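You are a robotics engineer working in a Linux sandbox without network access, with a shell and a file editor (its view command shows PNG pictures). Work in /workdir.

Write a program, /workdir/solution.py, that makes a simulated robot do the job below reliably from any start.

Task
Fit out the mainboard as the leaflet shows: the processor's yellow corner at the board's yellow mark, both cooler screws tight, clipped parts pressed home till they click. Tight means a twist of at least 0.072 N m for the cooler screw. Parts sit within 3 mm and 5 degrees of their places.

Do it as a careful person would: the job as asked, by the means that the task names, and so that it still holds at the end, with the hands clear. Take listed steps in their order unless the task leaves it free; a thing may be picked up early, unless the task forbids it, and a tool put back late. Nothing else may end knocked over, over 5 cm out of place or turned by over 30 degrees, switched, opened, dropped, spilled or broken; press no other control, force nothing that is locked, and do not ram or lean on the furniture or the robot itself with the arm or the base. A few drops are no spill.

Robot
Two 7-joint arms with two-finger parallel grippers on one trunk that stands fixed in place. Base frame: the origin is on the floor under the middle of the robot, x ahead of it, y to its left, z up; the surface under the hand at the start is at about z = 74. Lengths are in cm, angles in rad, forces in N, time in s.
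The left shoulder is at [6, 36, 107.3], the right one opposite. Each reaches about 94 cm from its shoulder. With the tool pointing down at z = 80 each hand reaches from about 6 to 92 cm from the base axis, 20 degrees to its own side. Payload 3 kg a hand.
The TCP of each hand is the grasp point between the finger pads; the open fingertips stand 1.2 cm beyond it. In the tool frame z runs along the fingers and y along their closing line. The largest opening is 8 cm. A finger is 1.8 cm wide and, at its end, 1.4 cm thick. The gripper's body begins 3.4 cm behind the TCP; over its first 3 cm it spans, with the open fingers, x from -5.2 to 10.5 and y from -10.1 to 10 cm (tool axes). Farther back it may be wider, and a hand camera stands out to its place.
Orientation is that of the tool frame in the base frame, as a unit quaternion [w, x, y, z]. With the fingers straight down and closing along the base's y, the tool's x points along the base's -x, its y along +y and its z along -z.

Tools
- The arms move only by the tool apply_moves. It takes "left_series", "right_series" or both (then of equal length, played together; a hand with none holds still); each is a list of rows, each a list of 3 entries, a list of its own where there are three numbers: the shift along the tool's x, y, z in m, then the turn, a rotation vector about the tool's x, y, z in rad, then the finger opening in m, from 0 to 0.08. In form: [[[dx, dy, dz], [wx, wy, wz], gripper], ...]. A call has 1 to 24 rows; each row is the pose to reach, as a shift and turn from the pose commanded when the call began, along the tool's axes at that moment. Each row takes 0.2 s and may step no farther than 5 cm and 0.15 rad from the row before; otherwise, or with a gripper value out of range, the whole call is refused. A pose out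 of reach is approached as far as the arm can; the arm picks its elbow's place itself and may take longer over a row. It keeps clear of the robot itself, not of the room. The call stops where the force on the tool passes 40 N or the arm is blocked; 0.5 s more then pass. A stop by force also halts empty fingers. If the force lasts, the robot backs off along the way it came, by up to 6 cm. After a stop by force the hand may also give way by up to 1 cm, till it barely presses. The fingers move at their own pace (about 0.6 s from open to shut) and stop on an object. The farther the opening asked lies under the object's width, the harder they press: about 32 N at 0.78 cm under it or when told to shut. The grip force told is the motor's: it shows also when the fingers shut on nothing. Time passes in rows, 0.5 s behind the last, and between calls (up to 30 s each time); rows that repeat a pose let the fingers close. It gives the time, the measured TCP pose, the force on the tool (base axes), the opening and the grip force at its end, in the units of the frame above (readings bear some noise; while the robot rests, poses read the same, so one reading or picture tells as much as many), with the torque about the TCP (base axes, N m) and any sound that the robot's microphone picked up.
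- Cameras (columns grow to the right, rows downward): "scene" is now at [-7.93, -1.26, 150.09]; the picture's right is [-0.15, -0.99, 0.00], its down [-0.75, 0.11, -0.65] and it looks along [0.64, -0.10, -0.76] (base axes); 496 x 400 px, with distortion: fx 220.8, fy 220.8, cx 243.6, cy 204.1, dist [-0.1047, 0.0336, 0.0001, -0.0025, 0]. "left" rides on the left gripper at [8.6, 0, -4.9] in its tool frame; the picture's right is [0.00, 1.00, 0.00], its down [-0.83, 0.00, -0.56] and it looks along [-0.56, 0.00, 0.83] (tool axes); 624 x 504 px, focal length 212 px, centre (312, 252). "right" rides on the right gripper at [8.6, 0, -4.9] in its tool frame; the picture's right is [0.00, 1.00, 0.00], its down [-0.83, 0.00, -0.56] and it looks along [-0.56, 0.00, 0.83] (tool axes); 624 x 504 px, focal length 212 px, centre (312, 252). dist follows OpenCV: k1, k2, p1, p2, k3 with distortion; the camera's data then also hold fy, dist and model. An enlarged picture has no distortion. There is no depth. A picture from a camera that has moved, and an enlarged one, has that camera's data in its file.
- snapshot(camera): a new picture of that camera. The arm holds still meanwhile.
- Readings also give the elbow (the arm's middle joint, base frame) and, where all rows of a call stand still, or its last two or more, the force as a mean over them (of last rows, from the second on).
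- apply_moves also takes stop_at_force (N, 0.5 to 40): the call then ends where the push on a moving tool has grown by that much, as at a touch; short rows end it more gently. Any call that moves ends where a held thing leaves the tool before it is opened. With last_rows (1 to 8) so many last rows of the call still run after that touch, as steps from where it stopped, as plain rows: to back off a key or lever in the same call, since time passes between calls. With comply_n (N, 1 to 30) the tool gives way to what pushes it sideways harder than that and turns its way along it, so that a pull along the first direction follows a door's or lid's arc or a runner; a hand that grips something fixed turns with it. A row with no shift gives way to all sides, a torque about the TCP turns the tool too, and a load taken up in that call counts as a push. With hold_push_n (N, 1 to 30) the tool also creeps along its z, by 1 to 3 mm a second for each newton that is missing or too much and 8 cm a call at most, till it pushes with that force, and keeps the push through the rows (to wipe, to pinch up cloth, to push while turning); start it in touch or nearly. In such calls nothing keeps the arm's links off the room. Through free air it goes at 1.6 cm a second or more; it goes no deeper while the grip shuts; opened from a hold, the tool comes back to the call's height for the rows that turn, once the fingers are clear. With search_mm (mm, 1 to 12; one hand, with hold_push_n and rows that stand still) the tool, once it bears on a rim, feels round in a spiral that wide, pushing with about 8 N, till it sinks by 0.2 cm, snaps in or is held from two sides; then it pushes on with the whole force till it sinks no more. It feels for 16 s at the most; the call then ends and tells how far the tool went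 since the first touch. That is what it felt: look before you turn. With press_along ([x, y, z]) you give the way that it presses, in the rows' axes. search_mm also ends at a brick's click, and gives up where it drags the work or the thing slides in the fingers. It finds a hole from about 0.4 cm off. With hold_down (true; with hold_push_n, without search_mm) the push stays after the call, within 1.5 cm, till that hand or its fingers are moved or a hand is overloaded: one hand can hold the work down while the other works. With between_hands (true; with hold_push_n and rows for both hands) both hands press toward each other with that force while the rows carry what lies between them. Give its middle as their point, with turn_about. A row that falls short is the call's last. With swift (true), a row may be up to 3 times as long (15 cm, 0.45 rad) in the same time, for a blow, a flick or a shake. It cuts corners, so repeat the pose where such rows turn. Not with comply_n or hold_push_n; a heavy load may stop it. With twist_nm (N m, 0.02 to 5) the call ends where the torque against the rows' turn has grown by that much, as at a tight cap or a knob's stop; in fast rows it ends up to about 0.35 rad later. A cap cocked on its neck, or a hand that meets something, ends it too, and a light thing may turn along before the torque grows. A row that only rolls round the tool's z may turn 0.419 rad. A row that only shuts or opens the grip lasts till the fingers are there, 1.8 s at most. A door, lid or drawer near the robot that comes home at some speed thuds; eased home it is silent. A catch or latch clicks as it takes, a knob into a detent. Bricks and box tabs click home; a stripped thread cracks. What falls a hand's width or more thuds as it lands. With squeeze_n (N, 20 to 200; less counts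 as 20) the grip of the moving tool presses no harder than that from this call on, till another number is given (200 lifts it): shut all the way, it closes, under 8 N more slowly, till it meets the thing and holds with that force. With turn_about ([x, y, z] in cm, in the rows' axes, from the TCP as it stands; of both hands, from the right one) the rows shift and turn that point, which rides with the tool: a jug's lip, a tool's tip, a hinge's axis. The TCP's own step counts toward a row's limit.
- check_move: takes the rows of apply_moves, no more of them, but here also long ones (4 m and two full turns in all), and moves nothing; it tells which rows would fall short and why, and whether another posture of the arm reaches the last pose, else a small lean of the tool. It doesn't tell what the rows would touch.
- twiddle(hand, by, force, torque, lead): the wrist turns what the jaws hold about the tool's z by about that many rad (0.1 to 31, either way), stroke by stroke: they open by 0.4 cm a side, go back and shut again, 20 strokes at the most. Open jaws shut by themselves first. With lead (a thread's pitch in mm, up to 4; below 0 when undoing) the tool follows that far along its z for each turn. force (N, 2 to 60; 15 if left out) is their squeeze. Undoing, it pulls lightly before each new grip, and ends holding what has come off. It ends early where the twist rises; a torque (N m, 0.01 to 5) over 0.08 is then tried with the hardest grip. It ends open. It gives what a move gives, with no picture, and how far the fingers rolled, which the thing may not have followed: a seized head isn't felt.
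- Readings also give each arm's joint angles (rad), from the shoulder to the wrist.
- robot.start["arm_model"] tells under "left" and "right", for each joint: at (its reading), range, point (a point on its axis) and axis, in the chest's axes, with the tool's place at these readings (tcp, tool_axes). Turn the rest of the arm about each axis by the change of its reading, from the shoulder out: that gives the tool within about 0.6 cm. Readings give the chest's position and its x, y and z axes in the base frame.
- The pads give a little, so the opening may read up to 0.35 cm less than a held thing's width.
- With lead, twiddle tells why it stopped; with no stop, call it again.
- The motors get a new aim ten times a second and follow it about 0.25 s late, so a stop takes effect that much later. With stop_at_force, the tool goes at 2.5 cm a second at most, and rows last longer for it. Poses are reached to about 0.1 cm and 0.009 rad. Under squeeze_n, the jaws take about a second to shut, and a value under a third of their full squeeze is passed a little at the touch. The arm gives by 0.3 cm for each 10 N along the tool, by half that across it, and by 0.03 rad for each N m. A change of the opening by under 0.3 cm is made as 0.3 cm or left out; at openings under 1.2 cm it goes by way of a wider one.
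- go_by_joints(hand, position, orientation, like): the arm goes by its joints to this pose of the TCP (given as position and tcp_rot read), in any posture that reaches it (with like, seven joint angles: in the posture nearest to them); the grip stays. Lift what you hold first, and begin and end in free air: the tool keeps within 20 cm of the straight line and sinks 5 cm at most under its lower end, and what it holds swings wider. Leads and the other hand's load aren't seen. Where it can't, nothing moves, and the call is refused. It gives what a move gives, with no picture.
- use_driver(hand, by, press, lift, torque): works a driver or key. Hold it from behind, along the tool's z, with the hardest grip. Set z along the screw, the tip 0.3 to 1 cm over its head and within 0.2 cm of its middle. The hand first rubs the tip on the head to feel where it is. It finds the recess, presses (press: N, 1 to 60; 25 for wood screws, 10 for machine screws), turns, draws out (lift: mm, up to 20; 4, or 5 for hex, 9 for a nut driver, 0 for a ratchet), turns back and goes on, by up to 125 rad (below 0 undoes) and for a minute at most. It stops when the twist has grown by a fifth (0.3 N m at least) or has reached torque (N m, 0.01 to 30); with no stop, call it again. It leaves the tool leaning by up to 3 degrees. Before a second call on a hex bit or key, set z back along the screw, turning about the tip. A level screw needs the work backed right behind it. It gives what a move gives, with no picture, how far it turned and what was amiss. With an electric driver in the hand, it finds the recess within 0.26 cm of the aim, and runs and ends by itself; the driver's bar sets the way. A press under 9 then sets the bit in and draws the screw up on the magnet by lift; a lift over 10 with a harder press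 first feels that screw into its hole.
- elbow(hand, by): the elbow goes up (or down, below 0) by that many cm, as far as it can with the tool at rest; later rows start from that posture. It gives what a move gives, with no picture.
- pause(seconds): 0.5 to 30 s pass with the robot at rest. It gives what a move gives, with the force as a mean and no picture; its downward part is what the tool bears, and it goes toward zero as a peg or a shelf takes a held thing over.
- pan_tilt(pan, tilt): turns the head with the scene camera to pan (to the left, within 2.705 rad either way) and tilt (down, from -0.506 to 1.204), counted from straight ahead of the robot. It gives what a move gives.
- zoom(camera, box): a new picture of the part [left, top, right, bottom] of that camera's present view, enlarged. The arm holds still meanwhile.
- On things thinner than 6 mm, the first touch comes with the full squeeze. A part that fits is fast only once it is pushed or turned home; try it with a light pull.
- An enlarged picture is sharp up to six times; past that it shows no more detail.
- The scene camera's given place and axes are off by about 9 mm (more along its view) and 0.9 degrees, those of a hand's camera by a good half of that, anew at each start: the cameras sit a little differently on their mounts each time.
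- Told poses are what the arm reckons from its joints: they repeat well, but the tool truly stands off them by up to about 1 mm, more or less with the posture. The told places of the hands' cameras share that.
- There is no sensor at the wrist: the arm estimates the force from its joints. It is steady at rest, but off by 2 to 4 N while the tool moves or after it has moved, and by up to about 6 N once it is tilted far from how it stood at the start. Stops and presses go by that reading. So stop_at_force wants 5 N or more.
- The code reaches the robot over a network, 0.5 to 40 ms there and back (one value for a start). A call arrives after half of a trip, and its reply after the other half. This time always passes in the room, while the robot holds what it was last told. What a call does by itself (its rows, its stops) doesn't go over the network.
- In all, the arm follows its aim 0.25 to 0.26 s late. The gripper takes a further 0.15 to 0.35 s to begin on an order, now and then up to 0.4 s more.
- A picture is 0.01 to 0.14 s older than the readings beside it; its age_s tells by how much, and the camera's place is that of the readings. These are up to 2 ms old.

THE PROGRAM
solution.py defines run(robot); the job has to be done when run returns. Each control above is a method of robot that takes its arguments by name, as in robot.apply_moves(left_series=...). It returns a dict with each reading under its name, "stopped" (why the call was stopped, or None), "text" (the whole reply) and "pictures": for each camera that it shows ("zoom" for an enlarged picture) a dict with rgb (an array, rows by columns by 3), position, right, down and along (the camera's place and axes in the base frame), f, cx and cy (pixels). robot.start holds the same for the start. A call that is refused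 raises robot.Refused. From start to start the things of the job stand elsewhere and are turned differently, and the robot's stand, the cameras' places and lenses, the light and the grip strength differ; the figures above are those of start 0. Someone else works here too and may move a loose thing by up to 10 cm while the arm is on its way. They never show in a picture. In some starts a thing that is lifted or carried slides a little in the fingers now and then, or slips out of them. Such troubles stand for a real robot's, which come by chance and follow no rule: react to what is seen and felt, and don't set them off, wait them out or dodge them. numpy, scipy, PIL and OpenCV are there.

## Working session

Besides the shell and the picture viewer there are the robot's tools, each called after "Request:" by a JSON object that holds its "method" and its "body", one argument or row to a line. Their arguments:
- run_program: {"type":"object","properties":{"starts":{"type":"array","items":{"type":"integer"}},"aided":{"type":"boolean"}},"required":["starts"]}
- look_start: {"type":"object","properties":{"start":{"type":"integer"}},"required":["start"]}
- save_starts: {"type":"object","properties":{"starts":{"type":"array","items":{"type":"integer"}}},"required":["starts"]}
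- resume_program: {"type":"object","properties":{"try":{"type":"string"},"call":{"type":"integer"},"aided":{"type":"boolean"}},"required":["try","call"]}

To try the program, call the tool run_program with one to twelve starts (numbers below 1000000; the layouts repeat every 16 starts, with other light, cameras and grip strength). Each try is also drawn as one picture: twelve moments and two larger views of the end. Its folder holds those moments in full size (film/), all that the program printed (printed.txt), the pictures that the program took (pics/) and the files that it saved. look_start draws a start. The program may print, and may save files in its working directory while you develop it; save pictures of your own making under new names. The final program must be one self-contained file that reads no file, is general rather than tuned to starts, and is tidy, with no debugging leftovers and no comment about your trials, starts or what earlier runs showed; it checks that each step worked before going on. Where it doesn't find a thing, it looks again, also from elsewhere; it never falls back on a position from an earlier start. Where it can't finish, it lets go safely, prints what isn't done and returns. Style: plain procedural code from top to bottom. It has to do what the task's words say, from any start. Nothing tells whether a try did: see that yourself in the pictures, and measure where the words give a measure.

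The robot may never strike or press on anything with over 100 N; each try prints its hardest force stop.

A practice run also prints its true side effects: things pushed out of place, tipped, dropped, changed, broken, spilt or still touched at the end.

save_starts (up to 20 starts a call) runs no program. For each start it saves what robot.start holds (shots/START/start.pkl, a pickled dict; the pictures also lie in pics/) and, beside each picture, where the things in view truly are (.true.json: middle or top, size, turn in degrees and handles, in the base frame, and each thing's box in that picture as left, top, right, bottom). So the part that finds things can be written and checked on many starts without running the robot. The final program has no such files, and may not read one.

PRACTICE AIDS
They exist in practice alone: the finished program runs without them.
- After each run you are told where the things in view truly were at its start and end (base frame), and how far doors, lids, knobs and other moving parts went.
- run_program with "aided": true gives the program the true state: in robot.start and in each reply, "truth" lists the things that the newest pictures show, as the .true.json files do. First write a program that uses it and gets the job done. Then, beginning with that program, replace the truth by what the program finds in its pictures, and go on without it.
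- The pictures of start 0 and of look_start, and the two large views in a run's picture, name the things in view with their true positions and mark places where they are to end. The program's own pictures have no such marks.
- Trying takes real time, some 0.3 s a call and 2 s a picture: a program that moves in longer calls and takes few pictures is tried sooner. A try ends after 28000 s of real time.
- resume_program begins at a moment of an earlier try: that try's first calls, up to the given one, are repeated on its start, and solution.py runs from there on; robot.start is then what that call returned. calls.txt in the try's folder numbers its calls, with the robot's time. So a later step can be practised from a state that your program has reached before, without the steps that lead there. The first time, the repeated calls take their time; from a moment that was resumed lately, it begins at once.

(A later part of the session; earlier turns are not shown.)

View /tmp/a.png

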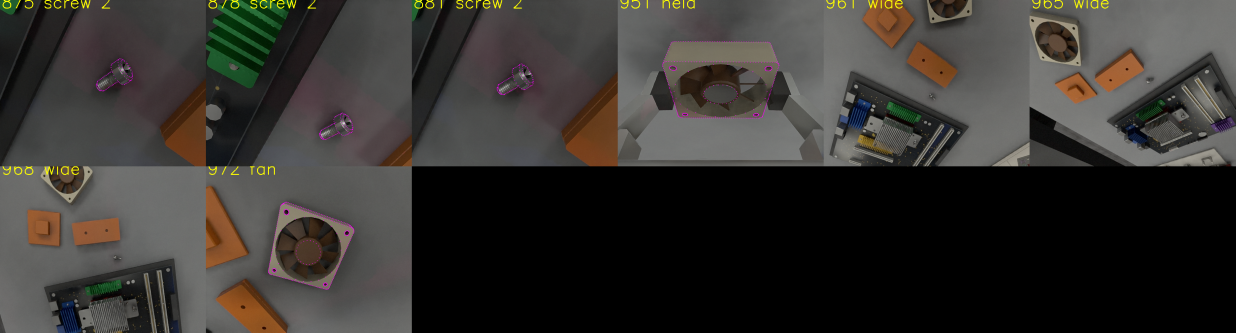

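```bash
cd /workdir; ls; wc -l src/*
```

```text
dev
pics
runs
shots
solution.py
src
start0
    92 src/a_base.py
   225 src/b_models.py
    69 src/c1_arm.py
    63 src/c2_clear.py
   239 src/c_move.py
   374 src/d_see.py
    60 src/e_look.py
   223 src/f_find.py
   165 src/f_locate.py
   287 src/g_plan.py
   189 src/h_hold.py
   238 src/i_fit.py
   108 src/j_screws.py
    50 src/k_run.py
  2382 total
```

```bash
cd /workdir; cat src/a_base.py src/b_models.py
```

```text
"""Fits out the mainboard: processor, frame, heat sinks, cooler, screws, fan, memory and cards.

Lengths are in cm and poses are 4 x 4 matrices in the base frame. Every thing has a model made of
coloured boxes, which is matched to the hand cameras' pictures and is used to keep the hands clear.
"""
from itertools import chain
from types import SimpleNamespace

import cv2
import numpy as np
from scipy.optimize import least_squares
from scipy.spatial import cKDTree
from scipy.spatial.transform import Rotation

HANDS = ("left", "right")
TABLE = 74.0
S = SimpleNamespace()  # all that is known about the robot and the things


class Trouble(Exception):
    """A step did not work."""


class NoWay(Trouble):
    """A hand cannot get somewhere."""


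# ---------------------------------------------------------------- poses

def shift(x=0.0, y=0.0, z=0.0):
    pose = np.eye(4)
    pose[:3, 3] = x, y, z
    return pose


def spin(vector):
    pose = np.eye(4)
    pose[:3, :3] = cv2.Rodrigues(np.array(vector, float))[0]
    return pose


def turn(axis, degrees):
    return spin(np.eye(3)["xyz".index(axis)] * np.radians(degrees))


def flat(x, y, z, yaw):
    return shift(x, y, z) @ turn("z", yaw)


def nudge(six):
    """The pose of a shift and a rotation vector."""
    return shift(*six[:3]) @ spin(six[3:6])


def inverse(pose):
    return np.linalg.inv(pose)


def apply(pose, points):
    return np.asarray(points, float) @ pose[:3, :3].T + pose[:3, 3]


def rotation_vector(pose):
    return Rotation.from_matrix(pose[..., :3, :3]).as_rotvec()


def six_of(pose):
    """The pose's shift and rotation vector."""
    return np.append(pose[:3, 3], rotation_vector(pose))


def apart(a, b):
    """The distance and the angle in degrees between two poses."""
    step = inverse(a) @ b
    return np.linalg.norm(step[:3, 3]), np.degrees(np.linalg.norm(rotation_vector(step)))


def heading(pose):
    return np.degrees(np.arctan2(pose[1, 0], pose[0, 0]))


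def unit(vectors):
    return vectors / (np.linalg.norm(vectors, axis=-1, keepdims=True) + 1e-12)


def raised(pose, height):
    return shift(z=height) @ pose


DOWN = turn("y", 180)  # fingers down, camera on the robot's side
CORNERS = np.array([(x, y, z) for x in (-1, 1) for y in (-1, 1) for z in (-1, 1)])


# ---------------------------------------------------------------- the things

FIN = 0.06  # half the thickness of a cooling fin


def box(colour, x, y, z, corner=0.0):
    """An upright box with rounded corners; a single number stands for the range -x to x."""
    low, high = np.transpose([r if isinstance(r, tuple) else (-r, r) for r in (x, y, z)])
    return [(colour, (low + high) / 2, (high - low) / 2, corner)]


def rod(colour, radius, bottom, top):
    return box(colour, radius, radius, (bottom, top), radius)


def spot(colour, radius, z):
    """A hole or a round patch in a top face."""
    return rod(colour, radius, z, z + 0.002)


def at(boxes, xs, ys):
    return [(colour, middle + [x, y, 0], half, corner) for x in np.atleast_1d(xs) for y in np.atleast_1d(ys)
            for colour, middle, half, corner in boxes]


def finned(colour, half_x, half_y, count, fins, top, holes):
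    """A heat sink: a plate with two holes and a row of fins that run along y."""
    return (box(colour, half_x, half_y, (0, 0.3), 0.2) + at(spot(None, 0.18, 0.3), *holes)
            + at(box(colour, FIN, fins[1], (0.3, top)), np.linspace(-1, 1, count) * (fins[0] - FIN), 0))


def slot(x, y, half_x, half_y):
    return at(box("white", half_x, half_y, (0, 0.7)), x, y)


SHAPES = {
    "board": (
        box("dark", 12.6, 11.1, (-1.6, -1.1)) + box("dark", 11.5, 10, (-0.16, 0))
        + at(box("dark", 2.27, 2.27, (0, 0.3)) + box("gold", 1.7, 1.7, (0.3, 0.302)), -1.4, 4)
        + slot((6.6, 9), 2.8, 0.36, 6.925) + slot(-3.2, -4.4, 4.525, 0.36) + slot(-6.35, -8.8, 1.375, 0.36)
        + at(box(None, 0.7, 0.85, (0, 1.4)), -10.9, (7.6, 2.8, -1.8))
        + at(box(None, 0.7, 0.85, (0, 2.5)), -10.9, (5.2, 0.4))
        + at(box("dark", 0.48, 2.6, (0, 1.25)), 10.8, 2.4) + at(box("dark", 1.3, 0.3, (0, 0.65)), 2, -9.3)
        + at(rod(None, 0.3, 0, 0.7), -6.9, (7.5, 6.6, 2.1, 1.2)) + at(rod(None, 0.3, 0, 0.7), (3.2, 4.1), 8.8)
        + at(rod(None, 0.3, 0, 0.7), (-2, -1.1, -0.2), -9.3) + at(rod(None, 0.92, 0, 0.35), 2.8, -7.6)
        + at(rod(None, 0.5, 0, 0.96), (-6.1, 3.3), 4)
        + at(rod(None, 0.15, 0, 1.9), 2.3, 5.2) + at(rod(None, 0.15, 0, 1.9), -5.1, 2.8)
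        + at(rod(None, 0.15, 0, 0.85), -8.6, (1.7, 7.1)) + at(rod(None, 0.15, 0, 0.85), (-4.2, 1.4), 8.8)
        + at(rod(None, 0.15, 0, 0.85), (-7, -0.2), -1.4) + at(rod(None, 0.15, 0, 0.85), (6.3, 9.7), -6.8)),
    "processor": box("green", 1.875, 1.875, (0, 0.12)) + box(None, 1.575, 1.575, (0.12, 0.44)),
    "frame": (at(box("red", 2.89, 0.262, (0, 0.7)), 0, (-2.628, 2.628))
              + at(box("red", 0.262, 2.89, (0, 0.7)), (-2.628, 2.628), 0)),
    "low sink": finned("green", 3.3, 0.8, 14, (2.4, 0.8), 1.5, ((-2.8, 2.8), 0)),
    "tall sink": finned("blue", 1.1, 3.2, 6, (1.1, 2.3), 2.2, (0, (-2.7, 2.7))),
    "drive sink": finned("gold", 3.9, 1.1, 17, (3, 1.1), 1.0, ((-3.4, 3.4), 0)),
    "chipset sink": finned("purple", 2.2, 1.8, 7, (1.3, 1.8), 1.2, ((-1.7, 1.7), 0)),
    "cooler": (
        box(None, 1.7, 1.7, (0, 0.28)) + box("grey", 5.4, 1.7, (0.28, 0.58), 0.2)
        + box("grey", 2.9, 2.9, (0.58, 0.93))
        + at(box("busy", FIN, 2.9, (0.93, 3)), np.linspace(-2.84, 2.84, 19), 0)
        + at(rod(None, 0.15, 3, 3.6), (-2.5, 2.5), (-2.5, 2.5)) + at(spot(None, 0.27, 0.58), (-4.7, 4.7), 0)
        + at(spot(None, 0.18, 0.58), 3.7, 1.2) + at(spot(None, 0.18, 0.58), -3.7, -1.2)),
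    "fan": (box(None, 3, 3, (0, 1.5), 0.3) + box("white", 3, 3, (1.5, 1.502), 0.3) + spot("brown", 2.82, 1.502)
            + spot(None, 1.05, 1.504) + at(spot(None, 0.18, 1.502), (-2.5, 2.5), (-2.5, 2.5))),
    "screw": rod("busy", 0.16, 0, 0.1) + rod("busy", 0.225, 0.1, 1) + rod("busy", 0.45, 1, 1.33)
             + rod("busy", 0.36, 1.33, 1.4),
    "memory": (box("gold", 0.07, 6.665, (0, 0.55)) + box("teal", 0.33, 6.55, (0.55, 3.33))
               + box("white", 0.29, (-5.85, 4.5), (3.33, 3.42)) + box("orange", 0.35, (4.5, 6.5), (2, 3.5))),
    "network card": (
        box("gold", 1.11, 0.08, (0, 0.56)) + box("green", (-2.54, 4.5), 0.08, (0.56, 5))
        + box(None, (-2.66, -2.54), (-1.3, 0.1), (0.46, 6)) + box("dark", (0.5, 3.07), (-0.68, -0.08), (1.6, 4.2))
        + box(None, (-2.45, -0.64), (-0.68, -0.08), (2.35, 3.97))),
    "video card": (
        box("gold", 4.26, 0.08, (0, 0.54)) + box("dark", (-5.71, 9.29), 0.08, (0.54, 6.33))
        + box("red", (-5.45, 9), (-1.93, -0.08), (0.82, 6.1))
        + box(None, (-5.83, -5.71), (-2.05, 0.08), (0.2, 6.75))),
    "rest": box("orange", 2.8, 2.8, (0, 0.4)) + box(None, 1.3, 1.3, (0.4, 1.5)),
    "block": box("orange", 4, 1.8, (0, 1.4), 0.2) + at(spot(None, 0.245, 1.4), (-1.8, 1.8), 0),
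    "holder": (
        box("white", 8.77, 11.75, (0, 0.58))
        + at(box("white", 0.6, 0.23, (0.58, 2.8)), (-4, 4), (6.35, 9))
        + at(box("white", 0.5, 0.9, (0.58, 1.4)), (-4, 4), 7.5)
        + at(box("white", 0.6, 0.23, (0.58, 2.8)), (-2.4, 2), (-0.35, 1.05))
        + at(box("white", 0.65, 0.23, (0.58, 2.2)), (-5.4, 3.4), (-11.02, -9.78, -6.62, -5.38))),
    "leaflet": box("paper", (0, 0.3), 21, (0, 30)),
    "stand": (box("wood", 9.5, 3.5, (0, 6.9), 0.4) + at(spot(None, 0.45, 6.9), 4.2, 0)
              + at(rod("blue", 1.35, 9.5, 19.4), -4.2, 0)),
    "driver": (rod(None, 0.08, 0, 0.7) + rod(None, 0.3, 0.7, 9.3) + rod("dark", 1.4, 9.3, 11.5)
               + box("red", 0.4, (-3.05, 0), (9.8, 10.55)) + box("orange", 2.1, 2.1, (11.5, 21.7), 0.6)
               + at(box("dark", 0.015, 1.28, (12.57, 18.97)), (-2.1, 2.1), 0)),
}

# The gold dots that are printed on the board, in tenths of a mm.
DOTS = np.array([pair.split(",") + [0] for pair in """
@DOTS@
    """.split()], float) / 100


def within(points, boxes):
    """Which points lie in one of the boxes."""
    _, middles, halves, corners = map(np.array, zip(*boxes))
    beyond = np.abs(points[:, None] - middles) - halves
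    sideways = np.linalg.norm(np.maximum(beyond[..., :2] + corners[:, None], 0), axis=-1)
    return ((sideways <= corners) & (beyond[..., 2] < 0)).any(1)


def spaced(half, step):
    count = max(1, round(2 * half / step))
    return ((np.arange(count) + 0.5) / count * 2 - 1) * half


def samples_of(middle, half, corner, step):
    """Points on a box's edges, as (point, normal, other normal, rounded), and on its faces, with normals."""
    rim, edges, faces, up = [], [], [], np.eye(3)[2]
    for quarter in range(4):
        sign = np.array([(1, 1), (-1, 1), (-1, -1), (1, -1)][quarter] + (0,))
        out, onward = turn("z", 90 * quarter)[:3, :2].T
        straight = half @ np.abs(onward) - corner
        rim += [(out * half + onward * s, out) for s in spaced(straight, step) if straight > 1e-6]
        pivot = sign * (half - corner)
        if corner:
            normals = [out * np.cos(a) + onward * np.sin(a) for a in np.linspace(0, np.pi / 2, 7)]
            rim += [(pivot + corner * unit(a + b), unit(a + b)) for a, b in zip(normals, normals[1:])]
            uprights = [(pivot + corner * unit(a + b), a, b, True) for a, b in zip(normals, normals[1:])]
        else:
            uprights = [(pivot, out, onward, False)]
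        edges += [(p + z * up, a, b, rounded) for p, a, b, rounded in uprights
                  for z in spaced(half[2], step) if half[2] > 0.07]
    for side in (up, -up) if half[2] > 0.01 else (up,):
        edges += [(p + side * half, side, normal, False) for p, normal in rim]
        faces += [(np.array([x, y, side[2] * half[2]]), side) for x in spaced(half[0], step)
                  for y in spaced(half[1], step)
                  if np.hypot(*np.maximum(np.abs([x, y]) - half[:2] + corner, 0)) <= corner]
    faces += [(p + z * up, normal) for p, normal in rim for z in spaced(half[2], step) if half[2] > 0.01]
    return [(middle + p, *rest) for p, *rest in edges], [(middle + p, normal) for p, normal in faces]


def build_model(boxes):
    """The outer edges, coloured faces and solid boxes of a shape."""
    solids = [b for b in boxes if b[2][2] > 0.01]
    low = np.min([middle - half for _, middle, half, _ in solids], 0)
    high = np.max([middle + half for _, middle, half, _ in solids], 0)
    radius = np.linalg.norm(high - low) / 2
    edges, faces, random = [], [], np.random.default_rng(0)
    outer_fin = max(middle[0] * (abs(half[0] - FIN) < 1e-6) for _, middle, half, _ in boxes)
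    for colour, middle, half, corner in boxes:
        on_edges, on_faces = samples_of(middle, half, corner, max(0.06, radius / 30))
        inner_fin = abs(half[0] - FIN) < 1e-6 and abs(middle[0]) < outer_fin - 0.01  # easily taken for the next one
        edges += [(*edge, half[2] > 0.01) for edge in on_edges if not inner_fin or random.random() < 0.15]
        faces += [(p, normal, COLOURS.index(colour)) for p, normal in on_faces if colour]
    point, one, other, rounded, solid = map(np.array, zip(*edges))
    buried = within(point + 0.01 * unit(one + other), solids)
    for a, b in ((one, other), (other, one)):
        buried |= within(point + 0.01 * (a - b), solids) & solid & ~rounded
    model = SimpleNamespace(middle=(low + high) / 2, half=(high - low) / 2, radius=radius)
    model.edge, model.one, model.other, model.rounded = (a[~buried] for a in (point, one, other, rounded))
    model.tangent = unit(np.cross(model.one, model.other))
    point, normal, colour = map(np.array, zip(*faces))
    bare = ~within(point + 0.001 * normal, boxes)
    model.face, model.normal, model.colour = point[bare], normal[bare], colour[bare]
    model.boxes = (np.array([shift(*b[1]) for b in solids]), np.array([b[2] for b in solids]))
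    model.cores = (model.boxes[0], np.array([b[2] - 0.3 * b[3] * np.array([1, 1, 0]) for b in solids]))
    add_sketch(model)
    return model


def add_sketch(model):
    """Adds a few of the model's points, and from which of the SIGHTS each one can be seen."""
    random = np.random.default_rng(0)
    edges = random.permutation(len(model.edge))[:1500]
    faces = random.permutation(len(model.face))[:1000]
    eyes = model.middle + SIGHTS * (15 + 2 * model.radius)
    edges_seen = np.array([visible_edges(model, eye, model.cores, edges) for eye in eyes])
    faces_seen = np.array([visible_faces(model, eye, model.cores, faces) for eye in eyes])
    model.sketch = [(edges[np.argsort(~e, kind="stable")[:min(e.sum(), 160)]],
                     faces[np.argsort(~f, kind="stable")[:min(f.sum(), 100)]])
                    for e, f in zip(edges_seen, faces_seen)]


def covered(points, eye, boxes):
    """Which points are hidden from the eye by one of the boxes, given as poses and half sizes."""
    poses, halves = boxes
    hidden = np.zeros(len(points), bool)
    for pose, half in zip(poses, halves):
        start = (points - pose[:3, 3]) @ pose[:3, :3]
        way = (eye - pose[:3, 3]) @ pose[:3, :3] - start + 1e-9
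        a, b = (-half - start) / way, (half - start) / way
        enter, leave = np.minimum(a, b).max(1), np.maximum(a, b).min(1)
        hidden |= (enter < leave) & (leave > 0) & (enter < 1)
    return hidden


def visible_edges(model, eye, boxes, chosen=slice(None)):
    point, one, other = model.edge[chosen], model.one[chosen], model.other[chosen]
    a, b = ((eye - point) * one).sum(1) > 0, ((eye - point) * other).sum(1) > 0
    seen = np.where(model.rounded[chosen], a != b, a | b)
    seen[seen] = ~covered((point + 0.015 * (one + other))[seen], eye, boxes)
    return seen


def visible_faces(model, eye, boxes, chosen=slice(None)):
    point, normal = model.face[chosen], model.normal[chosen]
    facing = (unit(eye - point) * normal).sum(1)
    seen = facing > np.random.default_rng(0).random(len(point))  # slanted faces count less
    seen[seen] = ~covered((point + 0.01 * normal)[seen], eye, boxes)
    return seen


def sphere_points(count):
    z = spaced(1, 2 / count)
    angle = np.arange(count) * np.pi * (3 - np.sqrt(5))
    return np.column_stack([np.sqrt(1 - z * z) * np.cos(angle), np.sqrt(1 - z * z) * np.sin(angle), z])


SIGHTS = sphere_points(120)
HUES = dict(red=2, orange=20, brown=25, wood=35, gold=43, green=128, teal=173, blue=-137, purple=-94)
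COLOURS = list(HUES) + ["dark", "white", "paper", "grey", "busy"]


def model_of(name):
    kind = name.rstrip(" 12")
    if kind not in S.models:
        S.models[kind] = build_model(SHAPES[kind])
    return S.models[kind]
```

```bash
cd /workdir; cat src/c1_arm.py src/c2_clear.py src/c_move.py
```

```text
# ---------------------------------------------------------------- the arms

def forward(hand, angles):
    """For rows of joint angles: the tool's poses, and a point on each joint's axis, and the axes."""
    arm = S.arms[hand]
    poses, points, axes = np.tile(S.chest, (len(angles), 1, 1)), [], []
    for point, axis, angle in zip(np.array(arm["point"]), unit(np.array(arm["axis"])), (angles - arm["at"]).T):
        points.append(poses[:, :3, :3] @ point + poses[:, :3, 3])
        axes.append(poses[:, :3, :3] @ axis)
        joint = np.tile(np.eye(4), (len(angles), 1, 1))
        joint[:, :3, :3] = Rotation.from_rotvec(angle[:, None] * axis).as_matrix()
        joint[:, :3, 3] = point - joint[:, :3, :3] @ point
        poses = poses @ joint
    end = shift(*arm["tcp"])
    end[:3, :3] = Rotation.from_matrix(np.transpose(arm["tool_axes"])).as_matrix()
    return poses @ end, np.stack(points, 1), np.stack(axes, 1)


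def jacobian(poses, points, axes):
    return np.concatenate([np.cross(axes, poses[:, None, :3, 3] - points) / 50, axes], 2).transpose(0, 2, 1)


def side_of(hand):
    return 1 if hand == "left" else -1


def other_hand(hand):
    return HANDS[hand == "left"]


def shoulder(hand):
    return apply(S.chest, S.arms[hand]["point"][0])


def outward(hand, point):
    """The direction from the shoulder to the point, in degrees."""
    x, y = (np.asarray(point)[..., :2] - shoulder(hand)[:2]).T
    return np.degrees(np.arctan2(y, x))


def yaw_of(poses):
    """The tool's turn about its own z, apart from its lean; 0 with the camera on the robot's side."""
    turned = poses[..., :3, :3] @ DOWN[:3, :3]
    return np.degrees(np.arctan2(turned[..., 1, 0] - turned[..., 0, 1], turned[..., 0, 0] + turned[..., 1, 1]))


def postures(hand, goals):
    """Joint angles with the elbow up for each goal, and how far they are from their limits (below 0: too far)."""
    goals = np.asarray(goals)
    low, high = np.transpose(S.arms[hand]["range"])
    low[3] = 0.45  # the arm is fully stretched here
    bearing = np.radians(outward(hand, goals[:, :3, 3] - 20 * goals[:, :3, 2]))
    angles = np.tile([0, 0.5, 0, 1.8, 0, 0.9, 0.0], (len(goals), 1))
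    angles[:, 0] = -side_of(hand) * bearing
    angles[:, 6] = side_of(hand) * (np.radians(yaw_of(goals)) - bearing)
    for _ in range(30):
        poses, points, axes = forward(hand, angles)
        miss = np.hstack([(goals - poses)[:, :3, 3] / 50, rotation_vector(goals @ inverse(poses))])
        slopes = np.delete(jacobian(poses, points, axes), 2, 2)
        step = np.linalg.solve(slopes.transpose(0, 2, 1) @ slopes + 2e-4 * np.eye(6),
                               slopes.transpose(0, 2, 1) @ miss[..., None])[..., 0]
        angles += np.insert(step * (0.4 / np.maximum(np.abs(step).max(1), 0.4))[:, None], 2, 0, 1)
        angles[:, :6] = angles[:, :6].clip(low[:6], high[:6])
    centre = (low[6] + high[6]) / 2
    angles[:, 6] = (angles[:, 6] - centre + np.pi) % (2 * np.pi) + centre - np.pi
    room = np.minimum(angles - low, high - angles).min(1)
    room = np.minimum(room, np.maximum(angles[:, 5] - 0.02, 0.05))  # the wrist is awkward when it is straight
    return angles, np.minimum(room, 1) - 30 * np.maximum(np.linalg.norm(miss, axis=1) - 0.001, 0) - 0.01

# ---------------------------------------------------------------- keeping clear

def hand_boxes(opening):
    """The fingers, the gripper and its camera in the tool's frame, as poses and half sizes."""
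    parts = []
    for side in (-1, 1):
        for half, thick, z in ((0.9, 1.45, (-0.6, 1.2)), (1.05, 2.0, (-1.4, -0.6)), (1.05, 2.7, (-3.4, -1.4))):
            parts += at(box(None, half, thick / 2, z), 0, side * (opening + thick) / 2)
    parts += (box(None, 3.15, 10.15, (-10.5, -3.4)) + box(None, (-5.3, -3), 1.8, (-10, -4.2))
              + box(None, (6.5, 10.6), 1.6, (-9, -3.4)) + box(None, (3, 6.5), 1.8, (-10.5, -6))
              + box(None, 5, 5, (-21, -10.5)))
    return np.array([shift(*part[1]) for part in parts]), np.array([part[2] for part in parts])


def boxes_of(name):
    return placed(model_of(name).boxes, S.things[name])


def obstacles(*left_out):
    held = [load[0] for load in S.held.values() if load]
    return joined(placed(hand_boxes(8), shift(z=-100)),
                  *[boxes_of(name) for name in S.things if name not in left_out and name not in held])


def gaps(poses, own, others, floor=TABLE):
    """For each pose, the least gap of the boxes that it carries to the others and the table, up to 3 cm."""
    moved = np.asarray(poses)[:, None] @ own[0]
    reach = (np.abs(moved[..., :3, :3]) @ own[1][..., None])[..., 0]
    least = np.minimum((moved[..., 2, 3] - reach[..., 2]).min(1) - floor, 3)
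    other_reach = (np.abs(others[0][:, :3, :3]) @ others[1][..., None])[..., 0]
    near = np.ones(moved.shape[:2] + (len(other_reach),), bool)
    for k in range(3):
        near &= np.abs(moved[..., k, 3, None] - others[0][:, k, 3]) < reach[..., k, None] + other_reach[:, k] + 3
    pairs = np.argwhere(near)
    for first in range(0, len(pairs), 20000):
        pose, mine, other = pairs[first:first + 20000].T
        a, b = moved[pose, mine, :3, :3].transpose(0, 2, 1), others[0][other, :3, :3].transpose(0, 2, 1)
        axes = unit(np.concatenate([a, b, np.cross(a[:, :, None], b[:, None]).reshape(-1, 9, 3)], 1))
        apart_ = np.abs(axes @ (moved[pose, mine, :3, 3] - others[0][other, :3, 3])[..., None])
        apart_ -= np.abs(axes @ a.transpose(0, 2, 1)) @ own[1][mine, :, None]
        apart_ -= np.abs(axes @ b.transpose(0, 2, 1)) @ others[1][other, :, None]
        apart_[np.linalg.norm(axes, axis=2) < 0.5] = -np.inf
        np.minimum.at(least, pose, apart_.max((1, 2)))
    return least


def arm_gaps(hand, angles):
    """The least gap of the wrist and the forearm to the things."""
    points = forward(hand, angles)[1]
    cube = (np.eye(4)[None], np.full((1, 3), 6.5))
    places = [shift(*(p[5] + share * (p[3] - p[5]))) for p in points for share in (0, 0.3, 0.6)]
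    return gaps(places, cube, obstacles()).reshape(-1, 3).min(1)


def carried(hand):
    """The boxes of the hand and of what it holds, in the tool's frame."""
    boxes = hand_boxes(S.opening[hand] if not S.held[hand] else width(hand))
    if S.held[hand]:
        model, grip = model_of(S.held[hand][0]), S.held[hand][1]
        outline = model.boxes if len(model.boxes[0]) < 8 else (shift(*model.middle)[None], model.half[None])
        boxes = joined(boxes, placed(outline, grip))
    return boxes

# ---------------------------------------------------------------- moving

def call(name, **arguments):
    try:
        reply = getattr(S.robot, name)(**arguments)
    except S.robot.Refused as refusal:
        S.aim = {hand: tool(hand) for hand in HANDS}
        raise NoWay(f"{name} was refused: {refusal}") from refusal
    S.calls += 1  #dbg
    if "left_position" in reply:
        S.reading, S.resting = reply, name == "pause"
    S.sounds += " ".join(line for line in reply["text"].splitlines() if line.startswith("heard"))
    if "heard" in reply["text"] or reply["stopped"]:  #dbg
        print("   ", name, brief(reply, arguments))  #dbg
    return reply


def rest():
    """Lets the arms come to rest."""
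    if not S.resting:
        call("pause", seconds=0.5)


def tool(hand):
    w, x, y, z = S.reading[hand + "_tcp_rot"]
    pose = shift(*S.reading[hand + "_position"])
    pose[:3, :3] = Rotation.from_quat([x, y, z, w]).as_matrix()
    return pose


def joints(hand):
    return np.array(S.reading[hand + "_joint angles"], float)


def width(hand):
    return S.reading[hand + "_grip_width"]


def rows(hand, poses):
    """The rows for these poses. Tiny turns are left out, as every turn ends with an error of its own."""
    steps = inverse(S.aim[hand]) @ np.array(poses)
    turns = rotation_vector(steps)
    turns *= np.linalg.norm(turns, axis=1).max() > 0.004
    S.aim[hand] = S.aim[hand] @ nudge(np.append(steps[-1, :3, 3], turns[-1]))
    return [[(step[:3, 3] / 100).tolist(), vector.tolist(), S.opening[hand] / 100]
            for step, vector in zip(steps, turns)]


def review_aim(hand, trust):
    """Draws the reckoning of the commanded pose toward the measured one."""
    distance, angle = apart(S.aim[hand], tool(hand))
    shares = np.repeat([1 if distance > 0.15 else 1 - trust, 1 if angle > 0.9 else 0.25], 3)
    S.aim[hand] = S.aim[hand] @ nudge(shares * six_of(inverse(S.aim[hand]) @ tool(hand)))


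def line(start, goal, step=4.0, angle=7.5):
    """The poses on the straight way from start to goal, without the first."""
    distance, degrees = apart(start, goal)
    count = max(1, int(np.ceil(max(distance / step, degrees / angle))))
    vector = rotation_vector(inverse(start) @ goal)
    way = goal[:3, 3] - start[:3, 3]
    return [shift(*way * k / count) @ start @ spin(vector * k / count) for k in range(1, count + 1)]


def follow(hand, poses, **options):
    """Moves through the poses and gives the last reply; ends early at a stop."""
    for first in range(0, len(poses), 24):
        reply = call("apply_moves", **{hand + "_series": rows(hand, poses[first:first + 24])}, **options)
        short = apart(tool(hand), S.aim[hand])[0] > 1.5
        review_aim(hand, 0 if reply["stopped"] or "hold_push_n" in options else 0.65)
        if reply["stopped"] or short:
            break
    check_holds()
    return reply


def check_holds():
    """Raises Trouble if a hand has lost what it held; that is then to be looked for under the fingers."""
    for hand in [hand for hand in HANDS if S.held[hand]]:
        if "left the tool" in (S.reading["stopped"] or "") or S.reading[hand + "_gripper_force"] < 8:
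            call("pause", seconds=1.0)
        if width(hand) < 0.08:
            (name, grip), S.held[hand] = S.held[hand], None
            S.lost[name] = tool(hand) @ grip
            S.things.pop(name, None)
            move(hand, tool(hand) @ shift(z=-4), 1, stop_at_force=10)
            raise Trouble(f"the {name} has slipped out of the fingers")


def move(hand, goal, step=4.0, **options):
    return follow(hand, line(S.aim[hand], goal, step), **options)


def stay(hand, count=1, **options):
    return follow(hand, [S.aim[hand]] * count, **options)


def sweep(start, goal, extra, step=4.0, angle=7.0):
    """The poses on a straight way on which yaw and lean change evenly, with extra degrees of yaw."""
    yaws = np.array([yaw_of(start), yaw_of(goal)])
    leans = [rotation_vector(pose @ inverse(turn("z", yaw) @ DOWN)) for pose, yaw in zip((start, goal), yaws)]
    change = (yaws[1] - yaws[0] + 180) % 360 - 180 + extra
    way = goal[:3, 3] - start[:3, 3]
    turning = abs(change) + np.degrees(np.linalg.norm(leans[1] - leans[0]))
    count = max(1, int(np.ceil(max(np.linalg.norm(way) / step, turning / angle))))
    return [shift(*(start[:3, 3] + k * way)) @ spin(leans[0] + k * (leans[1] - leans[0]))
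            @ turn("z", yaws[0] + k * change) @ DOWN for k in np.arange(1, count + 1) / count]


def lifted(hand, pose, height, upright):
    """The pose at this height, drawn in toward the shoulder if it is far out; if upright, with less lean."""
    way = pose[:3, 3] - 20 * pose[:3, 2] - shoulder(hand)
    back = min(max(np.hypot(*way[:2]) - 70, 0), 0.7 * (height - pose[2, 3]))
    lean = rotation_vector(pose @ inverse(turn("z", yaw_of(pose)) @ DOWN))
    lean *= upright * min((height - pose[2, 3]) / 10, 1)
    return shift(*-back * unit(way[:2]), height - pose[2, 3]) @ pose @ spin(-lean @ pose[:3, :3])


def plain_ways(hand, start, goal):
    """Ways that rise from the start, cross over and sink to the goal, the lowest first; then the straight ones."""
    base = max(start[2, 3], goal[2, 3])
    leaning = max(start[2, 2], goal[2, 2]) > -0.94
    for height in [base + rise for rise in (0, 3, 7, 12, 19, 28) if base + rise < 116]:
        for upright in (False, True)[:1 + leaning]:
            first, last = lifted(hand, start, height, upright), lifted(hand, goal, height, upright)
            for extra in (0, 360, -360):
                way = (sweep(start, first, 0, 3) if height > start[2, 3] else []) + sweep(first, last, extra)
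                yield way + (sweep(last, goal, 0, 2.5) if height > goal[2, 3] else [])
    for extra in (0, 360, -360):
        yield sweep(start, goal, extra)


def detours(hand, start, goal):
    """Ways by random places near both ends, between which the joints turn evenly; the shortest first."""
    stops, random = [], np.random.default_rng(0)
    for wide in np.linspace(2, 15, 250):
        ends = [raised(end, random.choice([0, 3, 7])) @ shift(z=-random.choice([0, 0, 5])) for end in (start, goal)]
        stops += [ends[0]] + [shift(*random.normal(size=2) * wide, abs(random.normal()) * wide)
                              @ lifted(hand, end, end[2, 3] + random.uniform(0, 10), random.random() < 0.7)
                              for end in ends] + [ends[1]]
    angles, room = (values.reshape(250, 4, -1) for values in postures(hand, stops))
    turning = np.abs(np.diff(angles, axis=1)).sum(2)
    for k in np.argsort(turning.sum(1)):
        if room[k].min() > -0.02 and room[k, 1:3].min() > 0.1:
            steps = np.vstack([np.linspace(*angles[k, leg:leg + 2], 2 + int(turning[k, leg] / 0.15))[1:]
                               for leg in range(3)])
            poses = [start, stops[4 * k], *forward(hand, steps[:-1])[0], stops[4 * k + 3], goal]
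            yield [pose for a, b in zip(poses, poses[1:]) for pose in line(a, b)]


def route(hand, start, goal, others):
    """A way to the goal that the arm can go and that keeps clear; None if there is none."""
    own = carried(hand)
    ends = gaps([start, goal], own, others)
    for way in chain(plain_ways(hand, start, goal), detours(hand, start, goal)):
        fine = np.array([p for a, b in zip([start] + way, way) for p in line(a, b, 1.5, 4)])
        leeway = [end + 0.3 * np.linalg.norm(fine[:, :2, 3] - pose[:2, 3], axis=1) - 0.15
                  for end, pose in zip(ends, (start, goal))]
        if (gaps(fine, own, others) < np.minimum(np.min(leeway, 0), 1.5)).any():
            continue
        angles, room = postures(hand, [start] + way)
        angles[0, 6] = joints(hand)[6] if abs(angles[0, 6] - joints(hand)[6]) > 3 else angles[0, 6]
        if (room[2:] > -0.02).all() and np.abs(np.diff(angles[:, 6])).max() < 2.5 \
                and (arm_gaps(hand, angles) > 0).all():
            return way
    return None


def all_but(hand):
    """The boxes of all that this hand could run into."""
    other = other_hand(hand)
    return joined(obstacles(), placed(carried(other), tool(other)))


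def unwind(hand):
    """Brings the arm back to its elbow-up posture, with the tool where it is."""
    (best,), (room,) = postures(hand, [tool(hand)])
    now, aim = joints(hand), S.aim[hand]
    best[6] += 2 * np.pi * np.round((now[6] - best[6]) / (2 * np.pi))
    if np.abs(best - now).max() < 0.45 or room < -0.1:
        return
    way = forward(hand, np.linspace(now, best, 15))[0]
    if min(best[1], now[1]) > 0.3:
        call("elbow", hand=hand, by=30)
    elif gaps(way, carried(hand), all_but(hand)).min() > 1.5:
        x, y, z, w = Rotation.from_matrix(aim[:3, :3]).as_quat()
        try:
            call("go_by_joints", hand=hand, position=aim[:3, 3].tolist(), orientation=[w, x, y, z], like=best.tolist())
        except NoWay:
            return
    print("unwind", hand, now.round(2), best.round(2), joints(hand).round(2), six(inverse(aim) @ tool(hand)))  #dbg
    review_aim(hand, 0)


def travel(hand, goal, alone=True):
    """Takes the hand to the goal round all that is in the way; alone, the other hand is parked first."""
    if alone:
        park(other_hand(hand))
    for _ in range(3):
        way = route(hand, S.aim[hand], goal, all_but(hand))
        if way is None:
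            S.noway = hand, goal, joints(hand), {h: width(h) for h in HANDS}  #dbg
            checkpoint("noway")  #dbg
            raise NoWay(f"the {hand} hand has no clear way")
        for piece in np.array_split(way, -(-len(way) // 14)):
            unwind(hand)
            if "force" in (follow(hand, piece)["stopped"] or ""):
                S.doubt = True
                raise Trouble(f"the {hand} hand has met something")
            if apart(tool(hand), piece[-1])[0] > 1.5:
                break
        distance, angle = apart(tool(hand), goal)
        if distance < 0.5 and angle < 1.5:
            return
        print("TRAVEL short", distance, angle, S.reading["stopped"], joints(hand))  #dbg
    raise NoWay(f"the {hand} hand does not get there")


def settle(hand, goal, tolerance=0.05):
    """Moves to a goal nearby and corrects what is left; the height matters less."""
    for _ in range(4):
        miss = (tool(hand) - goal)[:3, 3] * [1, 1, 0.6]
        if np.linalg.norm(miss) < tolerance and apart(tool(hand), goal)[1] < 9 * tolerance:
            break
        if move(hand, goal, 2.0)["stopped"]:
            break
        rest()


def set_fingers(hand, opening, **options):
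    S.opening[hand] = float(np.clip(opening, 0, 8))
    return stay(hand, **options)


def park(hand):
    goal = shift(48, 52 * side_of(hand), 106) @ DOWN
    if apart(tool(hand), goal)[0] > 3:
        travel(hand, goal, alone=False)
```

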